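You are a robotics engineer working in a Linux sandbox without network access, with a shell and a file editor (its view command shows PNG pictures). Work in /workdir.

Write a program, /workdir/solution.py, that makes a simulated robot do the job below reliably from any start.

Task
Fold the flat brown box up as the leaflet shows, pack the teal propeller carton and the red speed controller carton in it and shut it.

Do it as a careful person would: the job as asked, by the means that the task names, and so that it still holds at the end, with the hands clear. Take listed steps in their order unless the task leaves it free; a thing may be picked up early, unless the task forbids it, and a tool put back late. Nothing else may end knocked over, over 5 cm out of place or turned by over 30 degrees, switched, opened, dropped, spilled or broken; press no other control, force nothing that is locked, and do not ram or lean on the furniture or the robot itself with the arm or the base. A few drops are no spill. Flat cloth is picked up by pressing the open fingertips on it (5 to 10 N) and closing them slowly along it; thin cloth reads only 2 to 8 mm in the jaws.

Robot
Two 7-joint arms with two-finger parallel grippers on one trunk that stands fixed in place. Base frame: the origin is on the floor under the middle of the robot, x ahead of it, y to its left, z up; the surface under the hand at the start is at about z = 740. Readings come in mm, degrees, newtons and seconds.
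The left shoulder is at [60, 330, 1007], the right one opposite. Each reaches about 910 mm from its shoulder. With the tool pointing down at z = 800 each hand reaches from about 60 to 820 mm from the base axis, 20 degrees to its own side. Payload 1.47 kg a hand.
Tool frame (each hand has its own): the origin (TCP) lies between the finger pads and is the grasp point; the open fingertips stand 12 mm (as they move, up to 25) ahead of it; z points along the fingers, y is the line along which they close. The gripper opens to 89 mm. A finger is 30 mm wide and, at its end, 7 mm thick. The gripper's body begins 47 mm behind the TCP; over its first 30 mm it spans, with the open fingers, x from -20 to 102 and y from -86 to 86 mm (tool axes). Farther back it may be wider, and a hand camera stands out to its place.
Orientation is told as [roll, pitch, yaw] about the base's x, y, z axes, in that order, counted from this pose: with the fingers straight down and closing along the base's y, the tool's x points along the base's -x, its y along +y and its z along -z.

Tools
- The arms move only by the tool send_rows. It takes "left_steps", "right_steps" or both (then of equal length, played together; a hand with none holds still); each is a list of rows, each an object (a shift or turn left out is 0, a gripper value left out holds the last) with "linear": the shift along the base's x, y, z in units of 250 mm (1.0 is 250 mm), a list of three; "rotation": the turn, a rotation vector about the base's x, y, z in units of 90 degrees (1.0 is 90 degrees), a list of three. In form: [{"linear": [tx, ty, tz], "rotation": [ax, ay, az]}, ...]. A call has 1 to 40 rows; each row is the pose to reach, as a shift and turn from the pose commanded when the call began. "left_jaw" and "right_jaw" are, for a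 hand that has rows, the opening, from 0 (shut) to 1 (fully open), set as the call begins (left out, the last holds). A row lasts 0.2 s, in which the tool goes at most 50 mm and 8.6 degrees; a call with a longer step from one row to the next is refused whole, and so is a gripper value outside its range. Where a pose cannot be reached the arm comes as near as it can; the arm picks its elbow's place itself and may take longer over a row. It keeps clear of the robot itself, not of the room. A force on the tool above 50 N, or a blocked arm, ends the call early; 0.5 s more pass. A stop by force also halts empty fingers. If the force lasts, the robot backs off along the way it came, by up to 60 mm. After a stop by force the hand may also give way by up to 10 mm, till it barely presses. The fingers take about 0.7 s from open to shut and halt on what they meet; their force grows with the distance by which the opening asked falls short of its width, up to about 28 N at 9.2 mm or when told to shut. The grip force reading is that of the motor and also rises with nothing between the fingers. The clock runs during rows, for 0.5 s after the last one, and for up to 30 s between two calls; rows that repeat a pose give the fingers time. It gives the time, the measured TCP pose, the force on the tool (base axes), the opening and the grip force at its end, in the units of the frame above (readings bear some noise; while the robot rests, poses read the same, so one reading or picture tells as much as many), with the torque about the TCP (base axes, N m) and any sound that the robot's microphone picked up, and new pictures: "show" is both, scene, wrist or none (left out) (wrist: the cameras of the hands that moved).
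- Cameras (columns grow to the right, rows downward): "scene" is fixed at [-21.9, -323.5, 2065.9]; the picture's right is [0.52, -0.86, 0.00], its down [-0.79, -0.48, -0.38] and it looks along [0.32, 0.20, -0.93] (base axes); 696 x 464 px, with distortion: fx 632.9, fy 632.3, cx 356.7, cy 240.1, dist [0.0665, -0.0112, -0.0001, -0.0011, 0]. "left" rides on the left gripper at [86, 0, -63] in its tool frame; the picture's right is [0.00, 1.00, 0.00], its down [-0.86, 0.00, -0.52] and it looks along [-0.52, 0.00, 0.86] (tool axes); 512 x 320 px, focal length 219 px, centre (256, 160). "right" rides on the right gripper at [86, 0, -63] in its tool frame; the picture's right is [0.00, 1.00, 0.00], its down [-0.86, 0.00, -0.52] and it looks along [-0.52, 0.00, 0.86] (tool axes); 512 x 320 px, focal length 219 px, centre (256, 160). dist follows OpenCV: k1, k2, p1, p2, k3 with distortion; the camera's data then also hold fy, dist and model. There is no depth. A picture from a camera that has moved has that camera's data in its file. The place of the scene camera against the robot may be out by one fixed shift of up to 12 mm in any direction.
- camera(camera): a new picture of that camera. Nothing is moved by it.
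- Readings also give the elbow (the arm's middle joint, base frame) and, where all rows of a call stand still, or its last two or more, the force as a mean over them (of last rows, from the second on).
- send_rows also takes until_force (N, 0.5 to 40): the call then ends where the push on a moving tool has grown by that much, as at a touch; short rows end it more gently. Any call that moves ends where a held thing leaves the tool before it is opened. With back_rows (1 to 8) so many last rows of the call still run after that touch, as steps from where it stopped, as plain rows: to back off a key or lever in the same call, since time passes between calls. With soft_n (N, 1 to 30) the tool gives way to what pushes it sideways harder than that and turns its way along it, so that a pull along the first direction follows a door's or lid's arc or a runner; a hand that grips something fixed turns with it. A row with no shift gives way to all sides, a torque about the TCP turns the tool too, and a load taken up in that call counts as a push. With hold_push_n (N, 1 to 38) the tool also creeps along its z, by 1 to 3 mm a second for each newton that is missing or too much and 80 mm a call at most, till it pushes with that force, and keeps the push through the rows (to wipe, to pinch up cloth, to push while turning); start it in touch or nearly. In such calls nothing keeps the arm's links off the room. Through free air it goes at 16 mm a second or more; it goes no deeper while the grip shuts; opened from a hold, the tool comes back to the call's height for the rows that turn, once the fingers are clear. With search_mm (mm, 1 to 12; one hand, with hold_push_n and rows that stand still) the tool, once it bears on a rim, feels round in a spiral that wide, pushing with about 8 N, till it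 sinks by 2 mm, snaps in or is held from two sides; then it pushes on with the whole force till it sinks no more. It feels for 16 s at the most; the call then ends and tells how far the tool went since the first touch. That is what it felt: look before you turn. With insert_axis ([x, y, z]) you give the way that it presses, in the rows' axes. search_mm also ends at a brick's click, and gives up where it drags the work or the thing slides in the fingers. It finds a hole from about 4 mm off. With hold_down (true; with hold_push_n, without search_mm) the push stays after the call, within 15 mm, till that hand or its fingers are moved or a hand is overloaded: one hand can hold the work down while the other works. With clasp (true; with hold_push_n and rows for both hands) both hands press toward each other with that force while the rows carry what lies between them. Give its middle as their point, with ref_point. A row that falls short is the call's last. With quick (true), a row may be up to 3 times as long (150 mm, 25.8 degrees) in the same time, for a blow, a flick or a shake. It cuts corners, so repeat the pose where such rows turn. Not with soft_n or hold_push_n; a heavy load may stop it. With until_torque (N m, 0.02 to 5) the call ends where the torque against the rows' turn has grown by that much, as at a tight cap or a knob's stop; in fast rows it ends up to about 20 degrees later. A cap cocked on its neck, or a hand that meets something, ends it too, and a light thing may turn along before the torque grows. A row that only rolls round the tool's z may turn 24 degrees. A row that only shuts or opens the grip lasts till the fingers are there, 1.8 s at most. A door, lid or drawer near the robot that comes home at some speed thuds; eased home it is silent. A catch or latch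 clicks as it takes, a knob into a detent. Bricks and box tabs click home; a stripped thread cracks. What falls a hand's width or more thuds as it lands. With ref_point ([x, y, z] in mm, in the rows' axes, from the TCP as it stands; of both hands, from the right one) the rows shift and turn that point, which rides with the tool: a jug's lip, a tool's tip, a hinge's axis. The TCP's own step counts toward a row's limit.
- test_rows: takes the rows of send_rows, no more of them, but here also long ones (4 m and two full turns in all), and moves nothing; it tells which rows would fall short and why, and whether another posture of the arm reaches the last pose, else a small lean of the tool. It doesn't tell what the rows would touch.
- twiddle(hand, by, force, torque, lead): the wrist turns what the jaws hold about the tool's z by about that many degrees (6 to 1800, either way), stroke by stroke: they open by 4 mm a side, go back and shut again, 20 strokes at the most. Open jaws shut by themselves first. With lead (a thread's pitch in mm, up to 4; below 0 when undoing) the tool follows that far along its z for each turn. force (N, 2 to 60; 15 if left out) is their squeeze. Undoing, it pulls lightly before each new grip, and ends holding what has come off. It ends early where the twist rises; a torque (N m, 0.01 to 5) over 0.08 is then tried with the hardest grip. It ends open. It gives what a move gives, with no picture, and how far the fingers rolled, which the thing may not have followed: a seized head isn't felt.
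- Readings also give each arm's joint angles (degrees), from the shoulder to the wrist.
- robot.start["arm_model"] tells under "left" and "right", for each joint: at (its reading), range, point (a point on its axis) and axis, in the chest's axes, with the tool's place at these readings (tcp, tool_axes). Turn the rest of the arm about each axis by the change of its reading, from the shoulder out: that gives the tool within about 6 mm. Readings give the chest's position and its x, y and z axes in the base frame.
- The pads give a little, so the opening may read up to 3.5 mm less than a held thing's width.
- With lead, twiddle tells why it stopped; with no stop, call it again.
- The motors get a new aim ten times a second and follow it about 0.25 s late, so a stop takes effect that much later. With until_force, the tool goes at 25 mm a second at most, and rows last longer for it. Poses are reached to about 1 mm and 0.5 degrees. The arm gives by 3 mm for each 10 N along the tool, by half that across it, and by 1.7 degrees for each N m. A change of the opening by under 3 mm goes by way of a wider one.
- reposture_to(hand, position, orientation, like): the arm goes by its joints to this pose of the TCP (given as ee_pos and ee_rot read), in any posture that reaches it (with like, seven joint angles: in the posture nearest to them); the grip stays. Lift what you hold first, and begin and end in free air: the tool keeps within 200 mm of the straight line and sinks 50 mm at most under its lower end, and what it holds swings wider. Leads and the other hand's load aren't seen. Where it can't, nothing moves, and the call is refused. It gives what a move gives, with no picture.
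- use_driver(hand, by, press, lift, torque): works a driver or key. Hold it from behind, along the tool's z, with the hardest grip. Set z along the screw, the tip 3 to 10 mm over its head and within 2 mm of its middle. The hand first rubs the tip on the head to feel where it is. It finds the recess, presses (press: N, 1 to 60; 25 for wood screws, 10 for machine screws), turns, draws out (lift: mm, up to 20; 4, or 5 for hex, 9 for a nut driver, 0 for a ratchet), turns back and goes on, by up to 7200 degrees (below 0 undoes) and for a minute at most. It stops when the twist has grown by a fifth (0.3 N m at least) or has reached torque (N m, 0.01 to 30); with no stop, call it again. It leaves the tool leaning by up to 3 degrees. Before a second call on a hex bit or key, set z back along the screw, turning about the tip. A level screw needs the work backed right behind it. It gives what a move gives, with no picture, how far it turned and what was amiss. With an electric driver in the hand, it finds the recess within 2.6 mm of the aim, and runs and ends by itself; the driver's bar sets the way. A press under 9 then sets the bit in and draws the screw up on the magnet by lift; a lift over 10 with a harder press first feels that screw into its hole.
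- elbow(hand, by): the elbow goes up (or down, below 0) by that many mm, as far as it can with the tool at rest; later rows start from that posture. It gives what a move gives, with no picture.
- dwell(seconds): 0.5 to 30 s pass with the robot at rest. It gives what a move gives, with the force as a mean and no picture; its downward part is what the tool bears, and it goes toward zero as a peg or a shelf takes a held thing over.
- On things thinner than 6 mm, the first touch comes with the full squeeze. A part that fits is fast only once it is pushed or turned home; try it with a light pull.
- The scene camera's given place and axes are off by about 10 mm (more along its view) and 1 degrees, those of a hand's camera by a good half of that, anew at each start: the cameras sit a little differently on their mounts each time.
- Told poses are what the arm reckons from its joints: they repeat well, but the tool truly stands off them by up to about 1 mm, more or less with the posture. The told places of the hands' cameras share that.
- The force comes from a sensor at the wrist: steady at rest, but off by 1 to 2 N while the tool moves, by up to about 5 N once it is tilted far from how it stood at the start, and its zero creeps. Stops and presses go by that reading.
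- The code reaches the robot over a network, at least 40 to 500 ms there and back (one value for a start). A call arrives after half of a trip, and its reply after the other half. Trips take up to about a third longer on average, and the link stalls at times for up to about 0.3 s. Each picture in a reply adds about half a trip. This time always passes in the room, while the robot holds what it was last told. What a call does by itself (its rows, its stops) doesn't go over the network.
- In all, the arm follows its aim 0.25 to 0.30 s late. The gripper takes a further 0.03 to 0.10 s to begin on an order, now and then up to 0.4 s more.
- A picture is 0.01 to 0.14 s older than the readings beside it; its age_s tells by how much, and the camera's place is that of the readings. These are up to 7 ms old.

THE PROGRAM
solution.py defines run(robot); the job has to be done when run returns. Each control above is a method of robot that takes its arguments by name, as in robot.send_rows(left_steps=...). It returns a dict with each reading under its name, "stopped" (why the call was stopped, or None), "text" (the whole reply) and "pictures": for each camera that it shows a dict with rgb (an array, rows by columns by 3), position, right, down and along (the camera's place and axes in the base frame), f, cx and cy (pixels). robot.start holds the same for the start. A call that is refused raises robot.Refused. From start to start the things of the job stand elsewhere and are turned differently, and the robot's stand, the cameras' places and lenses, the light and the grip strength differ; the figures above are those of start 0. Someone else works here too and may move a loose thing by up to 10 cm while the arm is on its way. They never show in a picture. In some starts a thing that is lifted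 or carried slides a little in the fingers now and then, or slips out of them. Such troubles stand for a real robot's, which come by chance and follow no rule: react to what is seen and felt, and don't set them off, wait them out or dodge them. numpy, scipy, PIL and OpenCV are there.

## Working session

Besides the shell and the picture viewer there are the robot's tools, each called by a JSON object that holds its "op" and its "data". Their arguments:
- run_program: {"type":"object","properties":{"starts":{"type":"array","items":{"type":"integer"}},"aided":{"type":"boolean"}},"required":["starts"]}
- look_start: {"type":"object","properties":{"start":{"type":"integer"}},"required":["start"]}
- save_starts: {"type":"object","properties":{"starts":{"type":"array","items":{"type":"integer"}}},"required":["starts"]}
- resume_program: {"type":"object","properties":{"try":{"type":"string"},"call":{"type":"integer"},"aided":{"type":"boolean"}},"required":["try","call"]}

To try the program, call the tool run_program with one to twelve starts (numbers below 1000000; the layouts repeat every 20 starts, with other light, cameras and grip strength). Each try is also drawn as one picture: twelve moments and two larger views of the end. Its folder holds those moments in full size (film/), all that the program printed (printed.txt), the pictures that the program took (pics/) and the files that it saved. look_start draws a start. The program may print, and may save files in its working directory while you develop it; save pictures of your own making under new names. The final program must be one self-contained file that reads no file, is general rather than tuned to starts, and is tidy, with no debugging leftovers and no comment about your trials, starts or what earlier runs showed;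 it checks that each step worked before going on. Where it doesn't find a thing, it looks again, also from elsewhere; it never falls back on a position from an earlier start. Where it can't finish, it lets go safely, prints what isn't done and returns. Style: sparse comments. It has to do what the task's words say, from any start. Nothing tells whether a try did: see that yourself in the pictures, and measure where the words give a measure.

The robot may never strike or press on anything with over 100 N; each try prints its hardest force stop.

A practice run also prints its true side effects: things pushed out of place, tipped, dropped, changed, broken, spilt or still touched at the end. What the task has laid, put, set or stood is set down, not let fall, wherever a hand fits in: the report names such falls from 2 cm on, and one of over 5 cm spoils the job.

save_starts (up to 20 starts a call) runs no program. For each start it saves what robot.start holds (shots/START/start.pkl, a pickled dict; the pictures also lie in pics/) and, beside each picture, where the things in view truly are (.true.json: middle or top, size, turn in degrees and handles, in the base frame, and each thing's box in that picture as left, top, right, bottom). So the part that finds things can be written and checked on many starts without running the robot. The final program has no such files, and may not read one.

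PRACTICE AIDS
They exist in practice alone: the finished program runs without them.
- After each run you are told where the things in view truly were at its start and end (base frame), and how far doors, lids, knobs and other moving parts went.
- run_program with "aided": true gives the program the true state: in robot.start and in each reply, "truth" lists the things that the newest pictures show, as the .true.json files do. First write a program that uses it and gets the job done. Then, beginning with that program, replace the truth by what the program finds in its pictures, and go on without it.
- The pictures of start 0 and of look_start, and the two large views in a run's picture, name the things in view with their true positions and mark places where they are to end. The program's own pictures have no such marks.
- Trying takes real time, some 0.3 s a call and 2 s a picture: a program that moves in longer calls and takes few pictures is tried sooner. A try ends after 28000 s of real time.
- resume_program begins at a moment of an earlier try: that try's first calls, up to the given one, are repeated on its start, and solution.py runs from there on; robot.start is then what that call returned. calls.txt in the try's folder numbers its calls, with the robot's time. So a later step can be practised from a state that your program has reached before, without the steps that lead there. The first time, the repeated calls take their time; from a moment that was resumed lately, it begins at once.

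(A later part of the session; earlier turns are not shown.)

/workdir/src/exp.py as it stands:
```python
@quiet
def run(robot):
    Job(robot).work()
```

```bash
cd /workdir && ls && wc -l src/*.py && cat build.sh last.sh view.sh && cat src/00_base.py src/05_shape.py
```

```text
__pycache__
build.sh
last.sh
old
pics
runs
shots
solution.py
src
start0
tmp
tools.py
view.sh
  106 src/00_base.py
   64 src/05_shape.py
  122 src/20_hands.py
   58 src/30_sight.py
  397 src/40_job.py
   46 src/dbg.py
    3 src/exp.py
   12 src/quiet.py
  808 total
cd /workdir; : > solution.py; for f in src/[0-9]*.py src/dbg.py src/exp.py; do cat $f >> solution.py; printf '\n\n' >> solution.py; done; python3 -m py_compile solution.py
d=$(ls -d /workdir/runs/* | tail -1); cat $d/log.txt | cut -c1-${1:-260}; tail -5 $d/printed.txt | cut -c1-300
d=$(ls -d /workdir/runs/* | tail -1); cd /workdir; python3 -c "
from tools import *
import glob
ps=[p for p in sorted(glob.glob('$d/pics/*.png')) if any(k in p for k in '$1'.split(','))][-${2:-4}:]
print(ps)
grid([np.array(Image.open(p).convert('RGB')) for p in ps],${3:-2},'tmp/a.png',${4:-1})
"
import math
import re
import numpy as np
import cv2
from scipy.spatial.transform import Rotation as Rot

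DOWN = np.diag([-1.0, 1.0, -1.0])
X, Y, Z = np.eye(3)
HANDS = ("left", "right")


def vec(*a):
    return np.array(a, float)


def unit(v):
    v = np.asarray(v, float)
    return v / np.linalg.norm(v)


def turn(axis, deg):
    return Rot.from_rotvec(unit(axis) * math.radians(deg)).as_matrix()


def rotvec(R):
    return np.degrees(Rot.from_matrix(R).as_rotvec())


def from_rpy(rpy):
    return Rot.from_euler("xyz", rpy, degrees=True).as_matrix() @ DOWN


def to_rpy(R):
    return Rot.from_matrix(R @ DOWN).as_euler("xyz", degrees=True)


def blend(a, b, s):
    w = Rot.from_matrix(b[1] @ a[1].T).as_rotvec()
    return a[0] + (b[0] - a[0]) * s, Rot.from_rotvec(w * s).as_matrix() @ a[1]


class Arms:
    """Absolute poses (position, rotation matrix) on top of the relative rows."""

    def __init__(self, robot):
        self.robot = robot
        self.last = robot.start
        self.cmd = {h: self.pose(h) for h in HANDS}
        self.heard = []

    def pose(self, h):
        return np.array(self.last[h + "_ee_pos"], float), from_rpy(self.last[h + "_ee_rot"])

    def force(self, h):
        return np.array(self.last[h + "_wrist_force"], float)

    def width(self, h):
        return self.last[h + "_width"]

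    def rows(self, h, poses):
        p0, R0 = self.cmd[h]
        return [{"linear": ((p - p0) / 250).tolist(), "rotation": (rotvec(R @ R0.T) / 90).tolist()} for p, R in poses]

    def go(self, left=None, right=None, jaw=None, mm=40.0, deg=8.0, hold=0, **opts):
        """Passes through the poses given for each hand, both hands keeping step; jaw is in mm."""
        ways = {h: w if isinstance(w, list) else [w] for h, w in (("left", left), ("right", right)) if w is not None}
        for h in jaw or {}:
            ways.setdefault(h, [self.cmd[h]])
        legs = max(len(w) for w in ways.values())
        ways = {h: [self.cmd[h]] + w + w[-1:] * (legs - len(w)) for h, w in ways.items()}
        path = {h: [] for h in ways}
        for i in range(legs):
            n = max(max(np.linalg.norm(w[i + 1][0] - w[i][0]) / mm,
                        np.linalg.norm(rotvec(w[i + 1][1] @ w[i][1].T)) / deg) for w in ways.values())
            n = max(1, math.ceil(n - 1e-6))
            for h, w in ways.items():
                path[h] += [blend(w[i], w[i + 1], k / n) for k in range(1, n + 1)]
        for h in path:
            path[h] += path[h][-1:] * hold
        while any(path.values()):
            n = 40
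            for h, p in path.items():
                far = [k for k, q in enumerate(p[:n]) if np.linalg.norm(rotvec(q[1] @ self.cmd[h][1].T)) > 150]
                n = min([n] + far)
            args = {h + "_steps": self.rows(h, p[:n]) for h, p in path.items()}
            args.update({h + "_jaw": float(np.clip(w / 89.0, 0, 1)) for h, w in (jaw or {}).items()})
            self.last = self.robot.send_rows(**args, **opts)
            for sounds in re.findall(r"heard: (.*)", self.last["text"]):
                self.heard += re.findall(r"\w+", sounds)
            for h in path:
                self.cmd[h] = self.reached(h, path[h][:n])
                path[h] = path[h][n:]
            if self.last["stopped"]:
                break
        return self.last["stopped"]

    def reached(self, h, rows):
        why = self.last["stopped"]
        if not why:
            return rows[-1]
        row = re.search(r"row (\d+)", why)
        if not row or "on the row's line" not in why:
            return self.pose(h)
        rows = [self.cmd[h]] + rows[:int(row.group(1))]
        fine = [blend(a, b, s) for a, b in zip(rows[-5:], rows[-5:][1:]) for s in np.linspace(0, 1, 21)]
        return min(fine, key=lambda q: np.linalg.norm(q[0] - self.pose(h)[0]))
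class Unfinished(Exception):
    pass


# The blank in its own frame (mm): u across, v toward the lid, the origin in the middle of the base.
CARD = 3.0
SIDE, EAR, WALL = 86.5, 73.3, 49.5
FRONT, ROLL, FRONT_END = -76.5, -129.0, -178.0
BACK, LID, FLAP, LID_END = 76.4, 125.5, 268.5, 308.5
WING, WING_DEPTH = 82.0, 41.0
RIM = 52.0
HALF = [(82, -178), (82, -131), (136, -130), (136, 130), (84, 131), (110, 142), (123, 175), (123, 250),
        (82, 268), (65, 308.5)]
OUTLINE = np.array(HALF + [(-u, v) for u, v in HALF[::-1]], float)
CARTONS = {"teal": (90.0, 40.0, 20.0), "red": (58.0, 50.0, 20.0)}


def along(deg):
    return vec(math.cos(math.radians(deg)), math.sin(math.radians(deg)))


def on_lid(total, d=FLAP - LID):
    """Where the point d along the lid is (v, z) when the lid has been pushed round by total degrees."""
    wall = np.interp(total, (0, 30, 100, 180), (0, 25, 88, 90))
    return vec(BACK, CARD / 2) + (LID - BACK) * along(wall) + d * along(total)


class Frame:
    """A frame on the bench; for the box, u points away from the robot and v toward the lid."""

    def __init__(self, origin, v):
        self.origin = np.array(origin, float)
        v = unit([v[0], v[1], 0])
        u = np.cross(v, Z)
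        self.axes = np.column_stack([u if u[0] > 0 else -u, v, Z])

    def point(self, p):
        p = np.asarray(p, float)
        return self.origin + p @ self.axes[:, :p.shape[-1]].T

    def way(self, d):
        return self.axes[:, :len(d)] @ np.asarray(d, float)

    def local(self, p):
        return (np.asarray(p, float) - self.origin) @ self.axes

    def skew(self):
        return math.degrees(math.atan2(self.axes[1, 0], self.axes[0, 0]))


def gap(a, b):
    """The distance between the convex hulls of two sets of points on the bench; below 0 if they overlap."""
    hull = cv2.convexHull((a[:, None, :2] - b[None, :, :2]).reshape(-1, 2).astype(np.float32))
    return -cv2.pointPolygonTest(hull, (0.0, 0.0), True)


class Carton:
    """A carton lying with its length along frame's v; size is length, width, height."""

    def __init__(self, frame, size):
        self.frame, self.size = frame, size

    def corners(self):
        return self.frame.point(np.array([(-1, -1), (1, -1), (1, 1), (-1, 1)]) * (self.size[1] / 2, self.size[0] / 2))
```

```bash
cd /workdir && cat src/20_hands.py src/30_sight.py src/dbg.py src/exp.py
```

```text
def reach(jaw):
    """How far the fingertips stand ahead of the TCP at this opening."""
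    return math.sqrt(55.0 ** 2 - (jaw / 2 - 9) ** 2) - 29.8


def attitude(cam, lean=(0, 0, 0)):
    """Fingers down, the camera toward cam, the wrist leant toward lean by its length in degrees."""
    x = unit([cam[0], cam[1], 0])
    R = np.column_stack([x, np.cross(-Z, x), -Z])
    deg = np.linalg.norm(lean)
    return turn(np.cross(Z, lean), deg) @ R if deg > 1e-6 else R


def split(h, R):
    """The inverse of attitude: the yaw within what this wrist can turn, and the lean."""
    axis = np.cross(Z, -R[:, 2])
    s = np.linalg.norm(axis)
    deg = math.degrees(math.atan2(s, -R[2, 2]))
    lean = np.cross(axis, Z) / s * deg if s > 1e-6 else np.zeros(3)
    x = (turn(axis, -deg) @ R if s > 1e-6 else R)[:, 0]
    low = -35 if h == "left" else -325
    return (math.degrees(math.atan2(-x[1], -x[0])) - low) % 360 + low, lean


def other(h):
    return "left" if h == "right" else "right"


class Hands:
    """Moves of the fingertips, given in the box's frame."""

    def __init__(self, robot):
        self.robot = robot
        self.arms = Arms(robot)
        self.jaw = {h: self.arms.width(h) for h in HANDS}
        self.pressing = set()
        self.table = 740.0
        self.box = None

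    def move(self, h, way=None, jaw=None, **opts):
        if jaw is not None:
            self.jaw[h] = jaw
        return self.arms.go(**{h: way}, jaw=None if jaw is None else {h: jaw}, **opts)

    def shifted(self, h, d):
        return self.arms.cmd[h][0] + d, self.arms.cmd[h][1]

    def route(self, h, goal, over):
        (p0, R0), (p1, R1) = self.arms.cmd[h], goal
        z = self.table + over
        a, b = vec(p0[0], p0[1], max(p0[2], z)), vec(p1[0], p1[1], max(p1[2], z))
        (y0, l0), (y1, l1) = split(h, R0), split(h, R1)
        n = max(1, math.ceil(abs(y1 - y0) / 45))
        way = [(a, R0)]
        for s in np.arange(1, n + 1) / n:
            way.append((a + (b - a) * s, attitude(turn(Z, y0 + (y1 - y0) * s) @ -X, l0 + (l1 - l0) * s)))
        return way + [goal]

    def elbow_in(self, h):
        """Keeps the elbow over the bench, away from the walls."""
        if abs(self.arms.last[h + "_elbow"][1]) > (400 if h == "right" else 520):
            self.arms.last = self.robot.elbow(hand=h, by=150)

    def fly(self, h, goal, jaw=None, over=110):
        self.let_go(h)
        self.elbow_in(h)
        way = self.route(h, goal, over)
        if jaw is not None and abs(jaw - self.jaw[h]) > 1 and way[0][0][2] > self.arms.cmd[h][0][2] + 1:
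            self.move(h, way.pop(0))
        why = self.move(h, way, jaw)
        if not why and np.linalg.norm(self.arms.pose(h)[0] - goal[0]) > 1.5:
            self.arms.cmd[h] = self.arms.pose(h)
            why = self.move(h, goal)
        if why or np.linalg.norm(self.arms.pose(h)[0] - goal[0]) > 6:
            self.log("fly", h, self.arms.last["text"][-400:], self.arms.last[h + "_joint angles"], goal[0])
            raise Unfinished(f"the {h} hand did not get to its place")

    def tip(self, p, cam, lean=(0, 0), jaw=0.0, pad=None, frame=None):
        """The pose with the fingertips' middle at p, or the tip of the pad on the side given."""
        frame = frame or self.box
        R = attitude(frame.way(cam), frame.way(lean))
        q = frame.point(p) - reach(jaw) * R[:, 2]
        if pad is not None:
            q -= np.sign(R[:, 1] @ frame.way(pad)) * R[:, 1] * jaw / 2
        return q, R

    def felt(self, h):
        return self.arms.force(h) @ self.box.axes

    def above(self, h, pose):
        return (self.arms.pose(h)[0] - pose[0])[2]

    def end_of(self, h):
        """+1 for the hand at the lid's end of the box, -1 for the hand at its front."""
        return 1 if (self.box.axes[1, 1] > 0) == (h == "left") else -1

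    def hand_at(self, end):
        return "left" if self.end_of("left") == end else "right"

    def press(self, h, at, z, give, push, start=11):
        """Feels for the surface expected at height z under the shut fingers and keeps pressing on it."""
        self.fly(h, at(z + start), jaw=0, over=max(110, z + start + 40))
        if start > 12:
            self.move(h, at(z + 8), mm=6)
        met = self.move(h, at(z - 5), mm=2.5, until_force=3)
        off = self.above(h, at(z))
        self.log("touch", h, off)
        if not met or abs(off) > 5:
            self.move(h, self.shifted(h, 60 * Z))
            return False
        self.move(h, self.shifted(h, self.box.way((0, give, -push * 0.35))), mm=4)
        self.move(h, self.arms.cmd[h], hold=4, hold_push_n=push, hold_down=True)
        self.arms.cmd[h] = self.arms.pose(h)
        self.pressing.add(h)
        self.log("hold", h)
        return self.felt(h)[2] > push / 2

    def let_go(self, h):
        if h in self.pressing:
            self.pressing.discard(h)
            self.move(h, [self.shifted(h, 15 * Z), self.shifted(h, 100 * Z)], mm=20)
            self.arms.cmd[h] = self.arms.pose(h)
class Sight(Hands):
    stage = "flat"

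    def park(self, h):
        y = 430 if h == "left" else -250
        if abs(self.arms.cmd[h][0][1]) < abs(y) - 60 or self.arms.cmd[h][0][2] < self.table + 150:
            self.fly(h, (vec(420, y, self.table + 210), attitude(X)), over=170)

    def view(self, h, spot, cam, height, lean=20.0):
        """A picture of the spot from this height of the fingertips, the camera leading toward cam."""
        cam = unit(cam)
        R = attitude(cam, -lean * cam)
        p = vec(spot[0], spot[1], self.table + height)
        p -= cam * ((R @ (86, 0, -63)) @ cam - (height + 100) * math.tan(math.radians(20 - lean)))
        self.fly(h, (p, R), 89, over=min(height, 170))
        return self.picture(h)

    def stand_by(self, h):
        e = self.end_of(h)
        high = 190 if e > 0 and self.stage == "open" else 140
        self.fly(h, self.tip((0, 185 if e > 0 else -130, high), (0, e), jaw=self.jaw[h]), over=high + 10)

    def track(self, h):
        self.stand_by(h)
        self.picture(h)
        true_locate(self)

    def survey(self):
        self.arms.last = self.robot.elbow(hand="right", by=150)
        self.arms.go(**{h: self.route(h, (vec(430, y, self.table + 280), attitude(X, -20 * X)), 280) for h, y in zip(HANDS, (200, -200))})
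        self.picture("left"); self.picture("right")
        true_locate(self); true_room(self)

    def find_blank(self):
        self.park("right")
        self.view("left", self.box.point((0, 60)), X, 260)
        true_locate(self)

    def calibrate(self):
        for h in HANDS[::-1]:
            self.park(other(h))
            s = 1 if h == "left" else -1
            for cam, lean, dy in ((-s * Y, 20, -20), (X, 20, 0), (s * Y, 0, 20)):
                self.view(h, self.box.point((0, 60)) + s * dy * Y, cam, 200, lean)
        self.stand_by("left"); self.stand_by("right")

    def find_carton(self, name, near=None):
        near = self.cartons[name].frame.origin if near is None else near
        self.view("right", near, X, 170)
        true_room(self)
        return self.cartons[name]

    def find_tray(self):
        self.view("right", self.box.point((0, 0)), X, 190)
        true_locate(self); true_room(self)

    def packed(self, name):
        return np.abs(self.box.local(self.cartons[name].frame.origin)[:2]).max() < 60
import pickle
SHORT={'left side':'sL','right side':'sR','left front ear':'efL','right front ear':'efR','left back ear':'ebL','right back ear':'ebR','front wall':'fw','wall top':'top','inner wall':'in','back wall':'bw','lid':'lid','left lid wing':'wL','right lid wing':'wR','lid flap':'flap'}
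EDGES={(351,137):225,(425,166):285,(416,276):245,(540,258):390,(411,163):265,(624,290):430,(604,266):385,(454,142):300,(485,188):275,(470,155):315,(530,288):345,(393,163):210,(377,202):225,(502,211):305,(394,178):200,(523,57):315,(517,286):330,(429,166):275,(496,218):305,(484,307):285}
SEEN={}; SHOTS=[]; SAID={}
def things(r): return {t['name'].replace('flat brown box ',''):t for t in r.get('truth',[])}
def angles(r):
    T=things(r); out=[]
    for k,s in SHORT.items():
        if k in T and abs(T[k]['now']-SAID.get(k,0))>=1.5: out.append(f"{s}={T[k]['now']:.0f}"); SAID[k]=T[k]['now']
    return ' '.join(out)
def true_frame(r):
    T=things(r); b=T['flat brown box']; c=vec(*b['centre']); c[2]=740
    return Frame(c,turn(Z,b['yaw'])@Y)
def notes(r): return [l[:170] for l in r['text'].split('\n') if any(w in l for w in ('short','leant','sound','click','heard','left the','slid','clear of'))]
def f1(v): return '['+' '.join(f'{x:.1f}' for x in v)+']'
def _log(self,tag,h,*more):
    r=self.arms.last; p,R=self.arms.pose(h); b=things(r).get('flat brown box')
    print(f"{r['t']:.0f}s",tag,h[0],*[f'{m:.1f}' if isinstance(m,float) else m for m in more],(r['stopped'] or '')[:7],*((f1(self.box.local(p+reach(self.arms.width(h))*R[:,2])),'F',f1(self.felt(h))) if self.box else ()),angles(r),
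          *(('box',f1(self.box.local(b['centre'])[:2]),round((b['yaw']-math.degrees(math.atan2(-self.box.axes[0,1],self.box.axes[1,1]))+180)%360-180),b['tilt'] or '') if b and self.box else ()),*notes(r))
Hands.log=_log
def _picture(self,h):
    r=self.robot.camera(camera=h); pic=r['pictures'][h]; SEEN.update(things(r))
    SHOTS.append(dict(hand=h,stage=self.stage,pic=pic,pose=self.arms.pose(h),truth=r.get('truth'),t=r['t'],pressing=set(self.pressing),guess=self.box and (self.box.origin,self.box.axes[:,1])))
    return pic
Hands.picture=_picture
def true_locate(self):
    self.box=true_frame({'truth':list(SEEN.values())})
def true_room(self):
    if not hasattr(self,'edge'):
        self.edge=EDGES[min(EDGES,key=lambda k:np.linalg.norm(self.box.origin[:2]-k))]; self.limit=self.edge+355; self.cartons={}
    for k,t in SEEN.items():
        for n in CARTONS:
            if k.startswith(n):
                a=t['yaw']+(0 if t['size'][0]>t['size'][1] else 90)
                self.cartons[n]=Carton(Frame(vec(*t['centre'])-10*Z,along(a)),CARTONS[n])
def quiet(f):
    import io,contextlib,traceback
    def g(robot):
        buf=io.StringIO(); SEEN.update(things(robot.start))
        try:
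            with contextlib.redirect_stdout(buf):
                try: f(robot)
                except Exception: print(traceback.format_exc()[-700:])
        finally:
            open("log.txt","w").write(buf.getvalue()); pickle.dump(SHOTS,open("shots.pkl","wb"))
    return g
@quiet
def run(robot):
    Job(robot).work()
```

```bash
cd /workdir && cat src/40_job.py
```

```text
class Job(Sight):
    # ---- making room ----

    def plan_place(self):
        """Where both hands can reach all of the blank: clear of the bench's edge, or well over it."""
        x = min(self.edge + 165, self.limit - 195)
        if x < self.edge + 152 or x > 500:
            x = self.edge + 102
        most = np.interp(x, (420, 460, 500, 540), (235, 200, 160, 115))
        y = self.box.origin[1]
        if self.end_of("left") == 1:
            return Frame((x, np.clip(y, 50, min(most, 120)), self.table), Y)
        for carton in self.cartons.values():
            if abs(carton.frame.origin[0] - x) < 170:
                y = max(y, carton.corners()[:, 1].max() + LID_END + 52)
        return Frame((x, np.clip(y, min(130, most), most), self.table), -Y)

    def make_room(self, place):
        taken = np.vstack([f.point(OUTLINE) for f in (self.box, place)])
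        for name in sorted(CARTONS, key=lambda n: self.cartons[n].frame.origin[1]):
            for _ in range(3):
                carton = self.cartons[name]
                if gap(carton.corners(), taken) > 42:
                    break
                rest = [c.corners() for n, c in self.cartons.items() if n != name]
                here = carton.frame.origin
                spots = [vec(x, y, here[2]) for x in np.arange(self.edge + 90, min(self.limit - 90, 660), 15)
                         for y in np.arange(-380, -100, 15)]
                for spot in sorted(spots, key=lambda s: np.linalg.norm(s - here)):
                    there = carton.corners() + spot - here
                    if gap(there, taken) > 58 and all(gap(there, c) > 40 for c in rest):
                        break
                else:
                    raise Unfinished("there is no room for the box")
                clear = all(gap(np.vstack([there, carton.corners()]), c) > 25 for c in rest)
                if self.pick(name):
                    lift = (8 if clear else 30) * Z
                    self.move("right", [self.shifted("right", lift), self.shifted("right", lift + spot - here)], mm=25)
                    self.set_down(lift[2])
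                self.find_carton(name, spot)

    def shove(self, start, way, path, jaw):
        """Pushes the blank by its edge at start, first toward way, through the frames in path."""
        start, way = vec(*start), vec(*way)
        middle = self.box.point(start)
        h = "left" if middle[1] + path[-1].point(start)[1] > 0 else "right"
        self.park(other(h))
        cam = way if self.box.way(way) @ (3, 1 if h == "left" else -1, 0) > 0 else -way
        lean = 0.0
        if abs(way[0]) > 0.5 and self.box.way(way)[0] < 0:
            lean = 18.0
        c, s = along(lean)
        at = lambda f, back, z: self.tip((*(start - way * (15 * c + back)), z + 15 * s * (lean > 0)), cam, lean * way, jaw, frame=f)
        self.fly(h, at(self.box, 14, 8), jaw)
        met = self.move(h, at(self.box, 14, -2), mm=2, until_force=2)
        z = self.above(h, at(self.box, 14, 0)) + 0.7 if met else 0.5
        self.log("bench", h, z)
        if z < 2.5:
            self.move(h, [at(self.box, 14, z)] + [at(f, 0, z) for f in [self.box] + path], mm=12, hold=1)
            self.move(h, at(path[-1], 6, z + 2), mm=10)
        self.log("shoved", h)
        self.move(h, self.shifted(h, 70 * Z))

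    def square_up(self, place):
        """Pushes the blank to its place, one end after the other while it is askew."""
        ends = ((-90.0, SIDE + WALL), (212.0, WING + WING_DEPTH))
        for _ in range(9):
            box = self.box
            need = [place.origin[0] - box.point((0, v))[0] for v, _ in ends]
            dx, dy = (place.origin - box.origin)[:2]
            print("square", dx, dy, box.skew(), need)
            if abs(box.skew()) > 3.5:
                k = int(np.argmax(np.abs(need)))
                if need[k] > 0 > need[1 - k] + 10:
                    k = 1 - k
                (v, half), pivot = ends[k], box.point((0, ends[1 - k][0]))
                arm = box.point((0, v)) - pivot
                sweep = math.asin(np.clip((arm[0] + need[k]) / np.linalg.norm(arm), -0.7, 0.7)) - math.asin(unit(arm)[0])
                turns = [turn(Z, -math.degrees(sweep) * np.sign(arm[1]) * s) for s in (0.33, 0.67, 1)]
                path = [Frame(pivot + T @ (box.origin - pivot), T @ box.axes[:, 1]) for T in turns]
                self.shove((-np.sign(need[k]) * half, v), (np.sign(need[k]), 0), path, 0)
            elif abs(dx) > 9:
                self.shove((-np.sign(dx) * (SIDE + WALL), 60), (np.sign(dx), 0), [Frame(box.origin + dx * X, place.axes[:, 1])], 80)
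            elif abs(dy) > 15:
                way = np.sign(box.axes[1, 1] * dy)
                self.shove((0, FRONT_END - 3 if way > 0 else LID_END), (0, way), [place], 80)
            else:
                return
            self.find_blank()
        raise Unfinished("the blank could not be pushed to where both hands reach it")

    # ---- holding ----

    def hold(self, h, spot):
        """One hand presses the box down at a place v on the card, or on the front wall; the other one looks."""
        e, eye = self.end_of(h), other(h)
        for _ in range(3):
            self.track(eye)
            if spot == "wall":
                held = self.press(h, lambda z: self.tip((0, -79, z), (0, -1), (0, -25)), RIM, -4, 28)
            else:
                start = 70 if spot > LID else 11
                held = self.press(h, lambda z: self.tip((0, spot, z), (1, 0), (0, 30 * e)), CARD, 5 * e, 30, start)
            if held:
                if spot != "wall" and spot > LID:
                    self.stage = "lid"
                return self.track(eye)
            self.stand_by(h)
        raise Unfinished("the box could not be held down")

    # ---- folding ----

    def pry(self, h, hinge, out, length, cam, angle, preload=14.0):
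        """Lifts a flat flap by pressing a pad on its edge, far enough to leave it standing off the bench."""
        hinge, out, jaw = vec(*hinge), vec(*out), 40.0
        at = lambda r, z: self.tip((*(hinge + out * r), z), cam, 7 * out, jaw, out)
        self.fly(h, at(length + 8, 7), jaw)
        free = self.felt(h)
        self.move(h, at(length + 8, -3), mm=2, until_force=2)
        z = self.above(h, at(length + 8, 0))
        self.log("bench", h, z)
        r, push = length + 2, 0.0
        while push < preload - 2 and r > length - 24:
            r -= min(9.0, (preload - push) * 0.7)
            self.move(h, at(r, z - 0.3), mm=4, hold=1)
            push = (self.felt(h) - free)[:2] @ out
        self.log("preload", h, r - length, push)
        edge = r + push * 0.6 - length

        def arc(deg):
            (c, s), crease = along(deg), 4.0 * min(1, deg / 10)
            return at(edge + length * c - 0.6 * (push * c + crease * s), z + length * s - 0.3 * (push * s - crease * c))

        for a, b, mm in ((0, 15, 2), (15, 30, 3), (30, angle, 4)):
            self.move(h, [arc(t) for t in np.linspace(a, b, 5)[1:]], mm=mm)
        borne = np.linalg.norm(self.felt(h) - free)
        self.log("pried", h, borne)
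        self.move(h, [arc(angle * 0.7), at(length + 8, length * along(angle * 0.45)[1])], mm=8)
        return borne > 5

    def sweep(self, h, hinge, out, length, cam, to, limit=20.0):
        """Carries the edge of a flap that stands off the bench on a pad, then pushes it over with the fingertip."""
        hinge, out, jaw = vec(*hinge), vec(*out), 40.0
        at = lambda r, z: self.tip((*(hinge + out * r), z), cam, 7 * out, jaw, out)
        arm = length - 9

        def on(deg):
            c, s = along(deg)
            if deg <= 90:
                return at(length * c + 1.5 * s - np.interp(deg, (30, 90), (7, 3)), max(4, length * s - 10.5))
            return at(arm * c + 1.5 * s - 2, 1.5 + arm * s - 1.5 * c)

        self.fly(h, at(length + 8, 5), jaw, over=90)
        free = self.felt(h)
        degs = list(np.arange(22, to, 12)) + [to]
        self.move(h, [on(d) for d in degs], mm=9, hold=1)
        for _ in range(5):
            high = self.above(h, on(to))
            if high < 0.7 or np.linalg.norm(self.felt(h) - free) > limit - 3:
                break
            self.move(h, self.shifted(h, self.box.way((*(-out * high * 0.4), -min(high * 1.3, 5)))), mm=3, hold=1)
        borne = np.linalg.norm(self.felt(h) - free)
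        self.log("swept", h, borne)
        self.move(h, [on(d) for d in degs[::-1] if d >= 90] + [on(70), at(length * 0.8, length + 30)], mm=14)
        self.log("back", h)
        return borne > 1.5

    def fold(self, h, what, pry_at, sweep_at, out, length, cam, to):
        """Folds a flat flap far past upright, so that it springs back to about where it belongs."""
        for preload in (14, 17, 20):
            self.pry(h, pry_at, out, length, cam, 52, preload)
            self.track(h)
            if self.sweep(h, sweep_at, out, length, cam, to):
                return
        raise Unfinished(f"{what} could not be folded up")

    def sides(self):
        e = self.end_of("left")
        self.hold("right", -16 * e)
        for s in (1, -1):
            self.fold("left", "a side", (s * SIDE, 10 * e), (s * SIDE, 30 * e), (s, 0), WALL, (0, e), 163)
            self.stage = "side" if s > 0 else "sides"

    def ear(self, h, s):
        """Pushes an ear inward and pinches it against its side wall."""
        e = self.end_of(h)
        at = lambda du, dv, z=16, jaw=0: self.tip((s * (SIDE + du), e * (EAR + dv), z), (0, e), jaw=jaw)
        self.fly(h, at(42, 32), 0)
        self.move(h, [at(0, 36), at(-12, 34)], mm=10)
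        self.log("ear1", h)
        self.move(h, at(-10, 26, jaw=60), jaw=60, hold=2)
        self.move(h, [at(-10, -5, jaw=60), at(-3, -32, jaw=60)], mm=8)
        self.move(h, at(-1.5, -32, jaw=10), jaw=0, hold=5)
        pinched = self.arms.width(h)
        self.move(h, at(-3, -32, jaw=18), jaw=18, hold=1)
        self.move(h, at(-3, -32, 80, jaw=18), mm=15)
        self.log("ear", h, pinched)
        return pinched > 5.5

    def ears(self):
        for h in HANDS:
            if h == "right":
                self.hold("left", 40 if self.end_of("left") == 1 else -16)
            for s in (1, -1):
                for _ in range(3):
                    self.track(h)
                    if self.ear(h, s):
                        break
                else:
                    raise Unfinished("an ear could not be folded in")
        self.stage = "ears"

    def front(self):
        h = self.hand_at(-1)
        if other(h) not in self.pressing:
            self.hold(other(h), 40)
        for preload in (14, 17, 20):
            self.track(h)
            if self.pry(h, (0, ROLL), (0, -1), 49, (1, 0), 65, preload):
                break
        else:
            raise Unfinished("the front wall could not be lifted")
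        self.track(h)
        at = lambda v, z: self.tip((0, v, z), (1, 0), (0, -10), 40, (0, -1))
        self.fly(h, at(-185, 8), 40)
        self.move(h, [at(*p) for p in ((-168, 8), (-160, 20), (-150, 35), (-135, 52), (-115, 68), (-95, 78), (-76, 82), (-60, 80))], mm=6, hold=1)
        self.log("carried", h)
        self.move(h, [at(-100, 85), at(-150, 80), at(-160, 110)], mm=15)
        self.log("rest", h)
        for _ in range(3):
            if self.roll(h):
                self.stage = "tray"
                return
        raise Unfinished("the inner wall's tabs did not click into the base")

    def roll(self, h):
        """Rolls the inner wall over the ears and pushes it home; tells whether its tabs clicked."""
        at = lambda v, z: self.tip((0, v, z), (1, 0))
        self.fly(h, at(-165, 60), 0, over=125)
        self.arms.heard = []
        self.move(h, [at(*p) for p in ((-140, 60), (-115, 70), (-95, 78), (-75, 80))], mm=8)
        for p in ((-58, 78), (-46, 70), (-38, 58), (-36, 46), (-38, 34), (-44, 24), (-52, 18), (-62, 14), (-72, 12),
                  (-72, 7), (-72, 2), (-75, -2), (-78, -6), (-80, -9)):
            self.move(h, at(*p), mm=6, hold=1)
            self.log("roll", h, *p)
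            if self.arms.heard.count("click") > 1 or self.felt(h)[2] > (25 if p[1] > 20 else 38):
                break
        self.move(h, [at(-60, 16), at(-40, 30), at(-30, 60), at(-40, 120)], mm=10)
        self.log("rolled", h, self.arms.heard)
        return "click" in self.arms.heard

    def back(self):
        """Raises the back wall with the lid, then lays the lid down again for its wings and flap."""
        h = self.hand_at(1)
        self.hold(other(h), "wall")
        for preload in (14, 17, 20):
            if self.pry(h, (0, FLAP), (0, 1), LID_END - FLAP, (1, 0), 55, preload):
                break
            self.track(h)
        else:
            raise Unfinished("the lid could not be lifted")
        outer = lambda p: self.tip((0, *p), (1, 0), (0, 8), 70, (0, 1))
        inner = lambda p: self.tip((0, *p), (1, 0), (0, 0), 70, (0, -1))
        edge = lambda t: on_lid(t) + [np.interp(t, (0, 30, 55, 75, 100), k) for k in ((26, 11, 2, 1, 1), (11, 18, 8, -6, -10))]
        self.move(h, [outer((LID_END + 8, 24)), outer((LID_END + 8, 6))], jaw=70, mm=6)
        self.move(h, [outer((LID_END - 6, 6))] + [outer(edge(t)) for t in range(0, 31, 5)], mm=7)
        self.log("lifted", h)
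        self.move(h, [outer(edge(t)) for t in range(35, 106, 10)], mm=15, hold=1)
        self.log("upright", h)
        self.move(h, [outer(edge(t)) for t in range(95, 54, -10)], mm=22)
        self.log("rest", h)
        self.move(h, [inner(on_lid(t, 128) + (0, 3)) for t in range(50, -1, -10)], mm=18, hold=1)
        self.log("laid", h)
        self.move(h, [inner(on_lid(t, 128) + (-10, 10)) for t in (15, 30, 45)] + [inner((195, 200))], mm=20)
        self.log("left", h)
        self.stage = "open"

    def lid(self):
        h = self.hand_at(1)
        self.hold(other(h), 158)
        for s in (1, -1):
            self.fold(h, "a lid wing", (s * WING, 198), (s * WING, 215), (s, 0), WING_DEPTH, (0, 1), 172)
        self.track(h)
        if not self.sweep(h, (0, FLAP), (0, 1), LID_END - FLAP, (1, 0), 133):
            self.fold(h, "the lid's flap", (0, FLAP), (0, FLAP), (0, 1), LID_END - FLAP, (1, 0), 133)
        self.stand_by(h)
        self.stand_by(other(h))
        self.stage = "open"

    # ---- packing ----

    def pick(self, name):
        """Grips a carton across its width with the right hand; tells whether it is held."""
        carton = self.find_carton(name)
        f, (_, width, height) = carton.frame, carton.size
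        cam = min(((0, 1), (0, -1)), key=lambda c: abs(split("right", attitude(f.way(c)))[0] + 180))
        at = lambda z, jaw: self.tip((0, 0, z), cam, jaw=jaw, frame=f)
        self.fly("right", at(height + 25, width), min(89, width + 32), over=170)
        if self.move("right", at(3, width), mm=10):
            self.move("right", at(height + 60, width))
            return False
        self.move("right", self.arms.cmd["right"], jaw=0, hold=3)
        self.log("gripped", "right", self.arms.width("right"))
        if abs(self.arms.width("right") - width + 1.5) < 5:
            return True
        self.move("right", self.arms.cmd["right"], jaw=min(89, width + 32), hold=2)
        self.move("right", at(height + 60, width))
        return False

    def set_down(self, height):
        """Lowers the held carton, which is about this high over its place, till it stands, and lets go."""
        h, width = "right", self.arms.width("right")
        if height > 14:
            self.move(h, self.shifted(h, (12 - height) * Z), mm=12)
        self.move(h, self.shifted(h, -(min(height, 12) + 4) * Z), mm=3, until_force=4)
        self.log("down", h, width)
        self.move(h, self.shifted(h, 1.5 * Z), jaw=width + 12, hold=2)
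        self.move(h, self.shifted(h, 85 * Z), mm=25)

    def pack(self):
        h = "right"
        self.park("left")
        places = {"teal": ((32, 8), (0, -1)), "red": ((-35, 0), (1, 0))}
        for name, (spot, cam) in places.items():
            for _ in range(5):
                self.find_tray()
                if self.packed(name):
                    break
                if not self.pick(name):
                    continue
                width = self.cartons[name].size[1]
                at = lambda z: self.tip((*spot, CARD + 3 + z), cam, jaw=width)
                self.move(h, self.route(h, at(RIM + 10), 175), mm=30)
                self.log("carried", h, self.arms.width(h))
                self.set_down(RIM + 10)
            else:
                raise Unfinished(f"the {name} carton is not in the box")

    # ---- shutting ----

    def shut(self):
        back, front = self.hand_at(1), self.hand_at(-1)
        self.hold(front, "wall")

        def behind(t, d=108.0, clear=0.0):
            if t <= 90:
                p = on_lid(t)
                return self.tip((0, p[0] + 16.5 + clear, max(p[1] - 35, 12)), (0, 1))
            return self.tip((0, *(on_lid(t, d) + 1.5 * along(t - 90) + (15, 0))), (0, 1))

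        def tuck(v, z):
            return self.tip((0, *(vec(v, z) - 15 * along(25))), (0, -1), (0, -25))

        self.fly(back, behind(5, clear=22), 0, over=190)
        self.move(back, [behind(t) for t in range(10, 101, 5)], mm=15)
        self.log("upright", back)
        self.move(back, [behind(*p) for p in ((115, 90), (125, 75), (135, 60), (144, 52))], mm=7, hold=1)
        self.log("over", back)
        self.pressing.discard(front)
        self.move(front, [self.shifted(front, self.box.way(d)) for d in ((0, -5, 11), (0, -45, 30))], mm=12)
        self.arms.cmd[front] = self.arms.pose(front)
        self.arms.go(**{back: [behind(152, 47), behind(160, 44)], front: tuck(-110, 82)}, mm=4, hold=1)
        self.log("low", back)
        self.move(front, [tuck(-88, 82), tuck(-61, 78)], mm=5, hold=1)
        self.log("tucked", front)
        self.arms.go(**{back: behind(174, 44), front: tuck(-61, 65)}, mm=2.5, hold=1)
        self.log("entered", back)
        top = lambda v, z: self.tip((0, v, z), (0, -1), (0, -3))
        self.move(front, [tuck(-95, 72), tuck(-95, 108), self.tip((0, -62, 100), (0, -1), (0, -20))], mm=15)
        self.move(front, self.tip((0, -62, RIM + 12), (0, -1), (0, -20)), mm=6)
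        self.log("pressed", front)
        self.move(back, [self.shifted(back, self.box.way(d)) for d in ((0, 0, 15), (0, 120, 70))], mm=20)
        self.move(front, top(-64, RIM + 8), mm=4, deg=5)
        met = self.move(front, top(-64, RIM - 5), mm=2, until_force=8)
        self.log("home", front, self.above(front, top(-64, RIM)))
        self.move(front, top(-64, RIM + 60), mm=12)
        self.log("free", front)
        self.stage = "shut"
        return met

    def work(self):
        self.survey()
        place = self.plan_place()
        print("place", place.origin)
        self.make_room(place)
        self.square_up(place)
        self.calibrate()
        self.sides()
        self.ears()
        self.front()
        self.back()
        self.lid()
        self.pack()
        self.shut()
        self.stand_by(self.hand_at(-1))
        self.track(self.hand_at(1))
        self.track(self.hand_at(-1))
```

```bash
cd /workdir && sed -i "s/t=r\['t'\],pressing/t=self.arms.last['t'],pressing/" src/dbg.py && cat src/quiet.py | head -20 && cat tools.py && ./build.sh
```

```text
def quiet(f):
    import io,contextlib
    def g(robot):
        buf=io.StringIO()
        try:
            with contextlib.redirect_stdout(buf): f(robot)
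        finally:
            open("log.txt","w").write(buf.getvalue())
    return g
run=quiet(run)

import pickle, json, numpy as np, cv2
from PIL import Image
def load(s): return pickle.load(open(f'/workdir/shots/{s}/start.pkl','rb'))
def truth(s):
    T={}
    for c in ('scene','left','right'):
        for t in json.load(open(f'/workdir/shots/{s}/pics/000_{c}.true.json'))['things']:
            T.setdefault(t['name'],t)
    return T
def grid(ims, cols, path, scale=1):
    h=max(i.shape[0] for i in ims); w=max(i.shape[1] for i in ims)
    rows=(len(ims)+cols-1)//cols
    G=np.zeros((rows*h,cols*w,3),np.uint8)
    for k,i in enumerate(ims):
        G[k//cols*h:k//cols*h+i.shape[0],k%cols*w:k%cols*w+i.shape[1]]=i
    if scale!=1: G=cv2.resize(G,None,fx=scale,fy=scale,interpolation=cv2.INTER_CUBIC if scale>1 else cv2.INTER_AREA)
    Image.fromarray(G).save(path)
def pic(path):
    c=json.load(open(path.replace('.png','.json'))); c={k:(np.array(v) if isinstance(v,list) else v) for k,v in c.items()}
    c['rgb']=np.array(Image.open(path).convert('RGB')); return c
def project(c,P):
    d=np.asarray(P,float)-c['position']; z=d@c['along']; x=d@c['right']/z; y=d@c['down']/z
    if 'dist' in c:
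        k1,k2,p1,p2,k3=c['dist']; r=x*x+y*y; g=1+k1*r+k2*r*r+k3*r**3
        x,y=x*g+2*p1*x*y+p2*(r+2*x*x), y*g+p1*(r+2*y*y)+2*p2*x*y
    return np.stack([c['f']*x+c['cx'], c.get('fy',c['f'])*y+c['cy']],-1)
def ortho(c,x0,x1,y0,y1,s,z=741):
    xs=np.arange(x1,x0,-s); ys=np.arange(y1,y0,-s)
    Xg,Yg=np.meshgrid(xs,ys,indexing='ij'); P=np.stack([Xg,Yg,np.full_like(Xg,z,dtype=float)],-1)
    uv=project(c,P).astype(np.float32)
    return cv2.remap(c['rgb'],uv[...,0],uv[...,1],cv2.INTER_CUBIC)
```

{"op": "run_program", "data": {"starts": [8], "aided": true}}

```text
start 8: the program ran to its end; ended at 366 s after 188 calls; force stops 1, the hardest at 59 N; side effects: spares box is still touched; picture: runs/039_start8/film.png
truly, at the start (base frame, mm): flat brown box middle [485.0, 188.0, 741.0], turned -176.0 degrees; teal propeller carton middle [389.0, -320.0, 750.0], turned -37.0 degrees; flat brown box inside top [485.0, 186.0, 743.0], turned -176.0 degrees; red speed controller carton middle [493.0, -232.0, 750.0], turned 114.0 degrees; flat brown box right side middle [374.0, 181.0, 741.0], turned to 0.0 degrees (shut 90.0, open 0.0); flat brown box lid flap middle [504.0, -100.0, 741.0], turned to 0.0 degrees (shut 90.0, open 0.0); flat brown box back wall middle [492.0, 87.0, 741.0], turned to -0.0 degrees (shut 90.0, open 0.0); flat brown box right back ear middle [381.0, 80.0, 741.0], turned to 0.0 degrees (shut 90.0, open 0.0); flat brown box front wall middle [479.0, 289.0, 741.0], turned to -0.0 degrees (shut 90.0, open 0.0); flat brown box right front ear middle [368.0, 283.0, 741.0], turned to -0.0 degrees (shut 90.0, open 0.0); flat brown box right lid wing middle [398.0, -19.0, 741.0], turned to 0.0 degrees (shut 90.0, open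 0.0); flat brown box wall top middle [477.0, 317.0, 741.0], turned to -0.0 degrees (shut 90.0, open 0.0); flat brown box left side middle [596.0, 195.0, 741.0], turned to 0.0 degrees (shut 90.0, open 0.0); flat brown box lid middle [498.0, -9.0, 741.0], turned to 0.0 degrees (shut 90.0, open 0.0); flat brown box left back ear middle [602.0, 95.0, 741.0], turned to 0.0 degrees (shut 90.0, open 0.0); flat brown box inner wall middle [475.0, 344.0, 741.0], turned to 0.0 degrees (shut 90.0, open 0.0)
truly, at the end (base frame, mm): flat brown box middle [448.0, 234.0, 741.0], turned 179.0 degrees; flat brown box inside top [448.0, 232.0, 743.0], turned 179.0 degrees; red speed controller carton middle [493.0, -232.0, 750.0], turned 114.0 degrees; flat brown box back wall middle [447.0, 133.0, 741.0], turned to 0.0 degrees (shut 90.0, open 0.0); flat brown box right back ear middle [387.0, 163.0, 767.0], turned to 93.8 degrees (shut 90.0, open 0.0); flat brown box left back ear middle [507.0, 162.0, 767.0], turned to 93.3 degrees (shut 90.0, open 0.0); flat brown box right side middle [360.0, 235.0, 766.0], turned to 87.5 degrees (shut 90.0, open 0.0); flat brown box left side middle [535.0, 233.0, 766.0], turned to 87.7 degrees (shut 90.0, open 0.0); flat brown box lid middle [446.0, 37.0, 742.0], turned to -0.0 degrees (shut 90.0, open 0.0); flat brown box inner wall middle [449.0, 333.0, 797.0], turned to 73.7 degrees (shut 90.0, open 0.0); flat brown box right front ear middle [390.0, 308.0, 767.0], turned to 88.7 degrees (shut 90.0, open 0.0); flat brown box left front ear middle [507.0, 307.0, 767.0], turned to 88.9 degrees (shut 90.0, open 0.0); flat brown box wall top middle [449.0, 349.0, 777.0], turned to 19.9 degrees (shut 90.0, open 0.0); flat brown box front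 wall middle [449.0, 329.0, 758.0], turned to 41.9 degrees (shut 90.0, open 0.0); flat brown box right lid wing middle [345.0, 35.0, 742.0], turned to 0.0 degrees (shut 90.0, open 0.0); flat brown box left lid wing middle [546.0, 33.0, 742.0], turned to 0.0 degrees (shut 90.0, open 0.0)
truly, parts that move: flat brown box right side turns from 90 (shut) to 0 (open) degrees: 0 at the start, 0 to 160.5 on the way, 87.5 at the end; flat brown box lid flap turns from 90 (shut) to 0 (open) degrees: 0 at the start, 0 to 0 on the way, 0 at the end; flat brown box back wall turns from 90 (shut) to 0 (open) degrees: -0 at the start, -0 to 0.3 on the way, 0 at the end; flat brown box right back ear turns from 90 (shut) to 0 (open) degrees: 0 at the start, -76.8 to 172.1 on the way, 93.8 at the end; flat brown box front wall turns from 90 (shut) to 0 (open) degrees: -0 at the start, -0.1 to 91.9 on the way, 41.9 at the end; flat brown box right front ear turns from 90 (shut) to 0 (open) degrees: -0 at the start, -76.8 to 172.1 on the way, 88.7 at the end; flat brown box right lid wing turns from 90 (shut) to 0 (open) degrees: 0 at the start, 0 to 0 on the way, 0 at the end; flat brown box wall top turns from 90 (shut) to 0 (open) degrees: -0 at the start, -0 to 39.9 on the way, 19.9 at the end
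```

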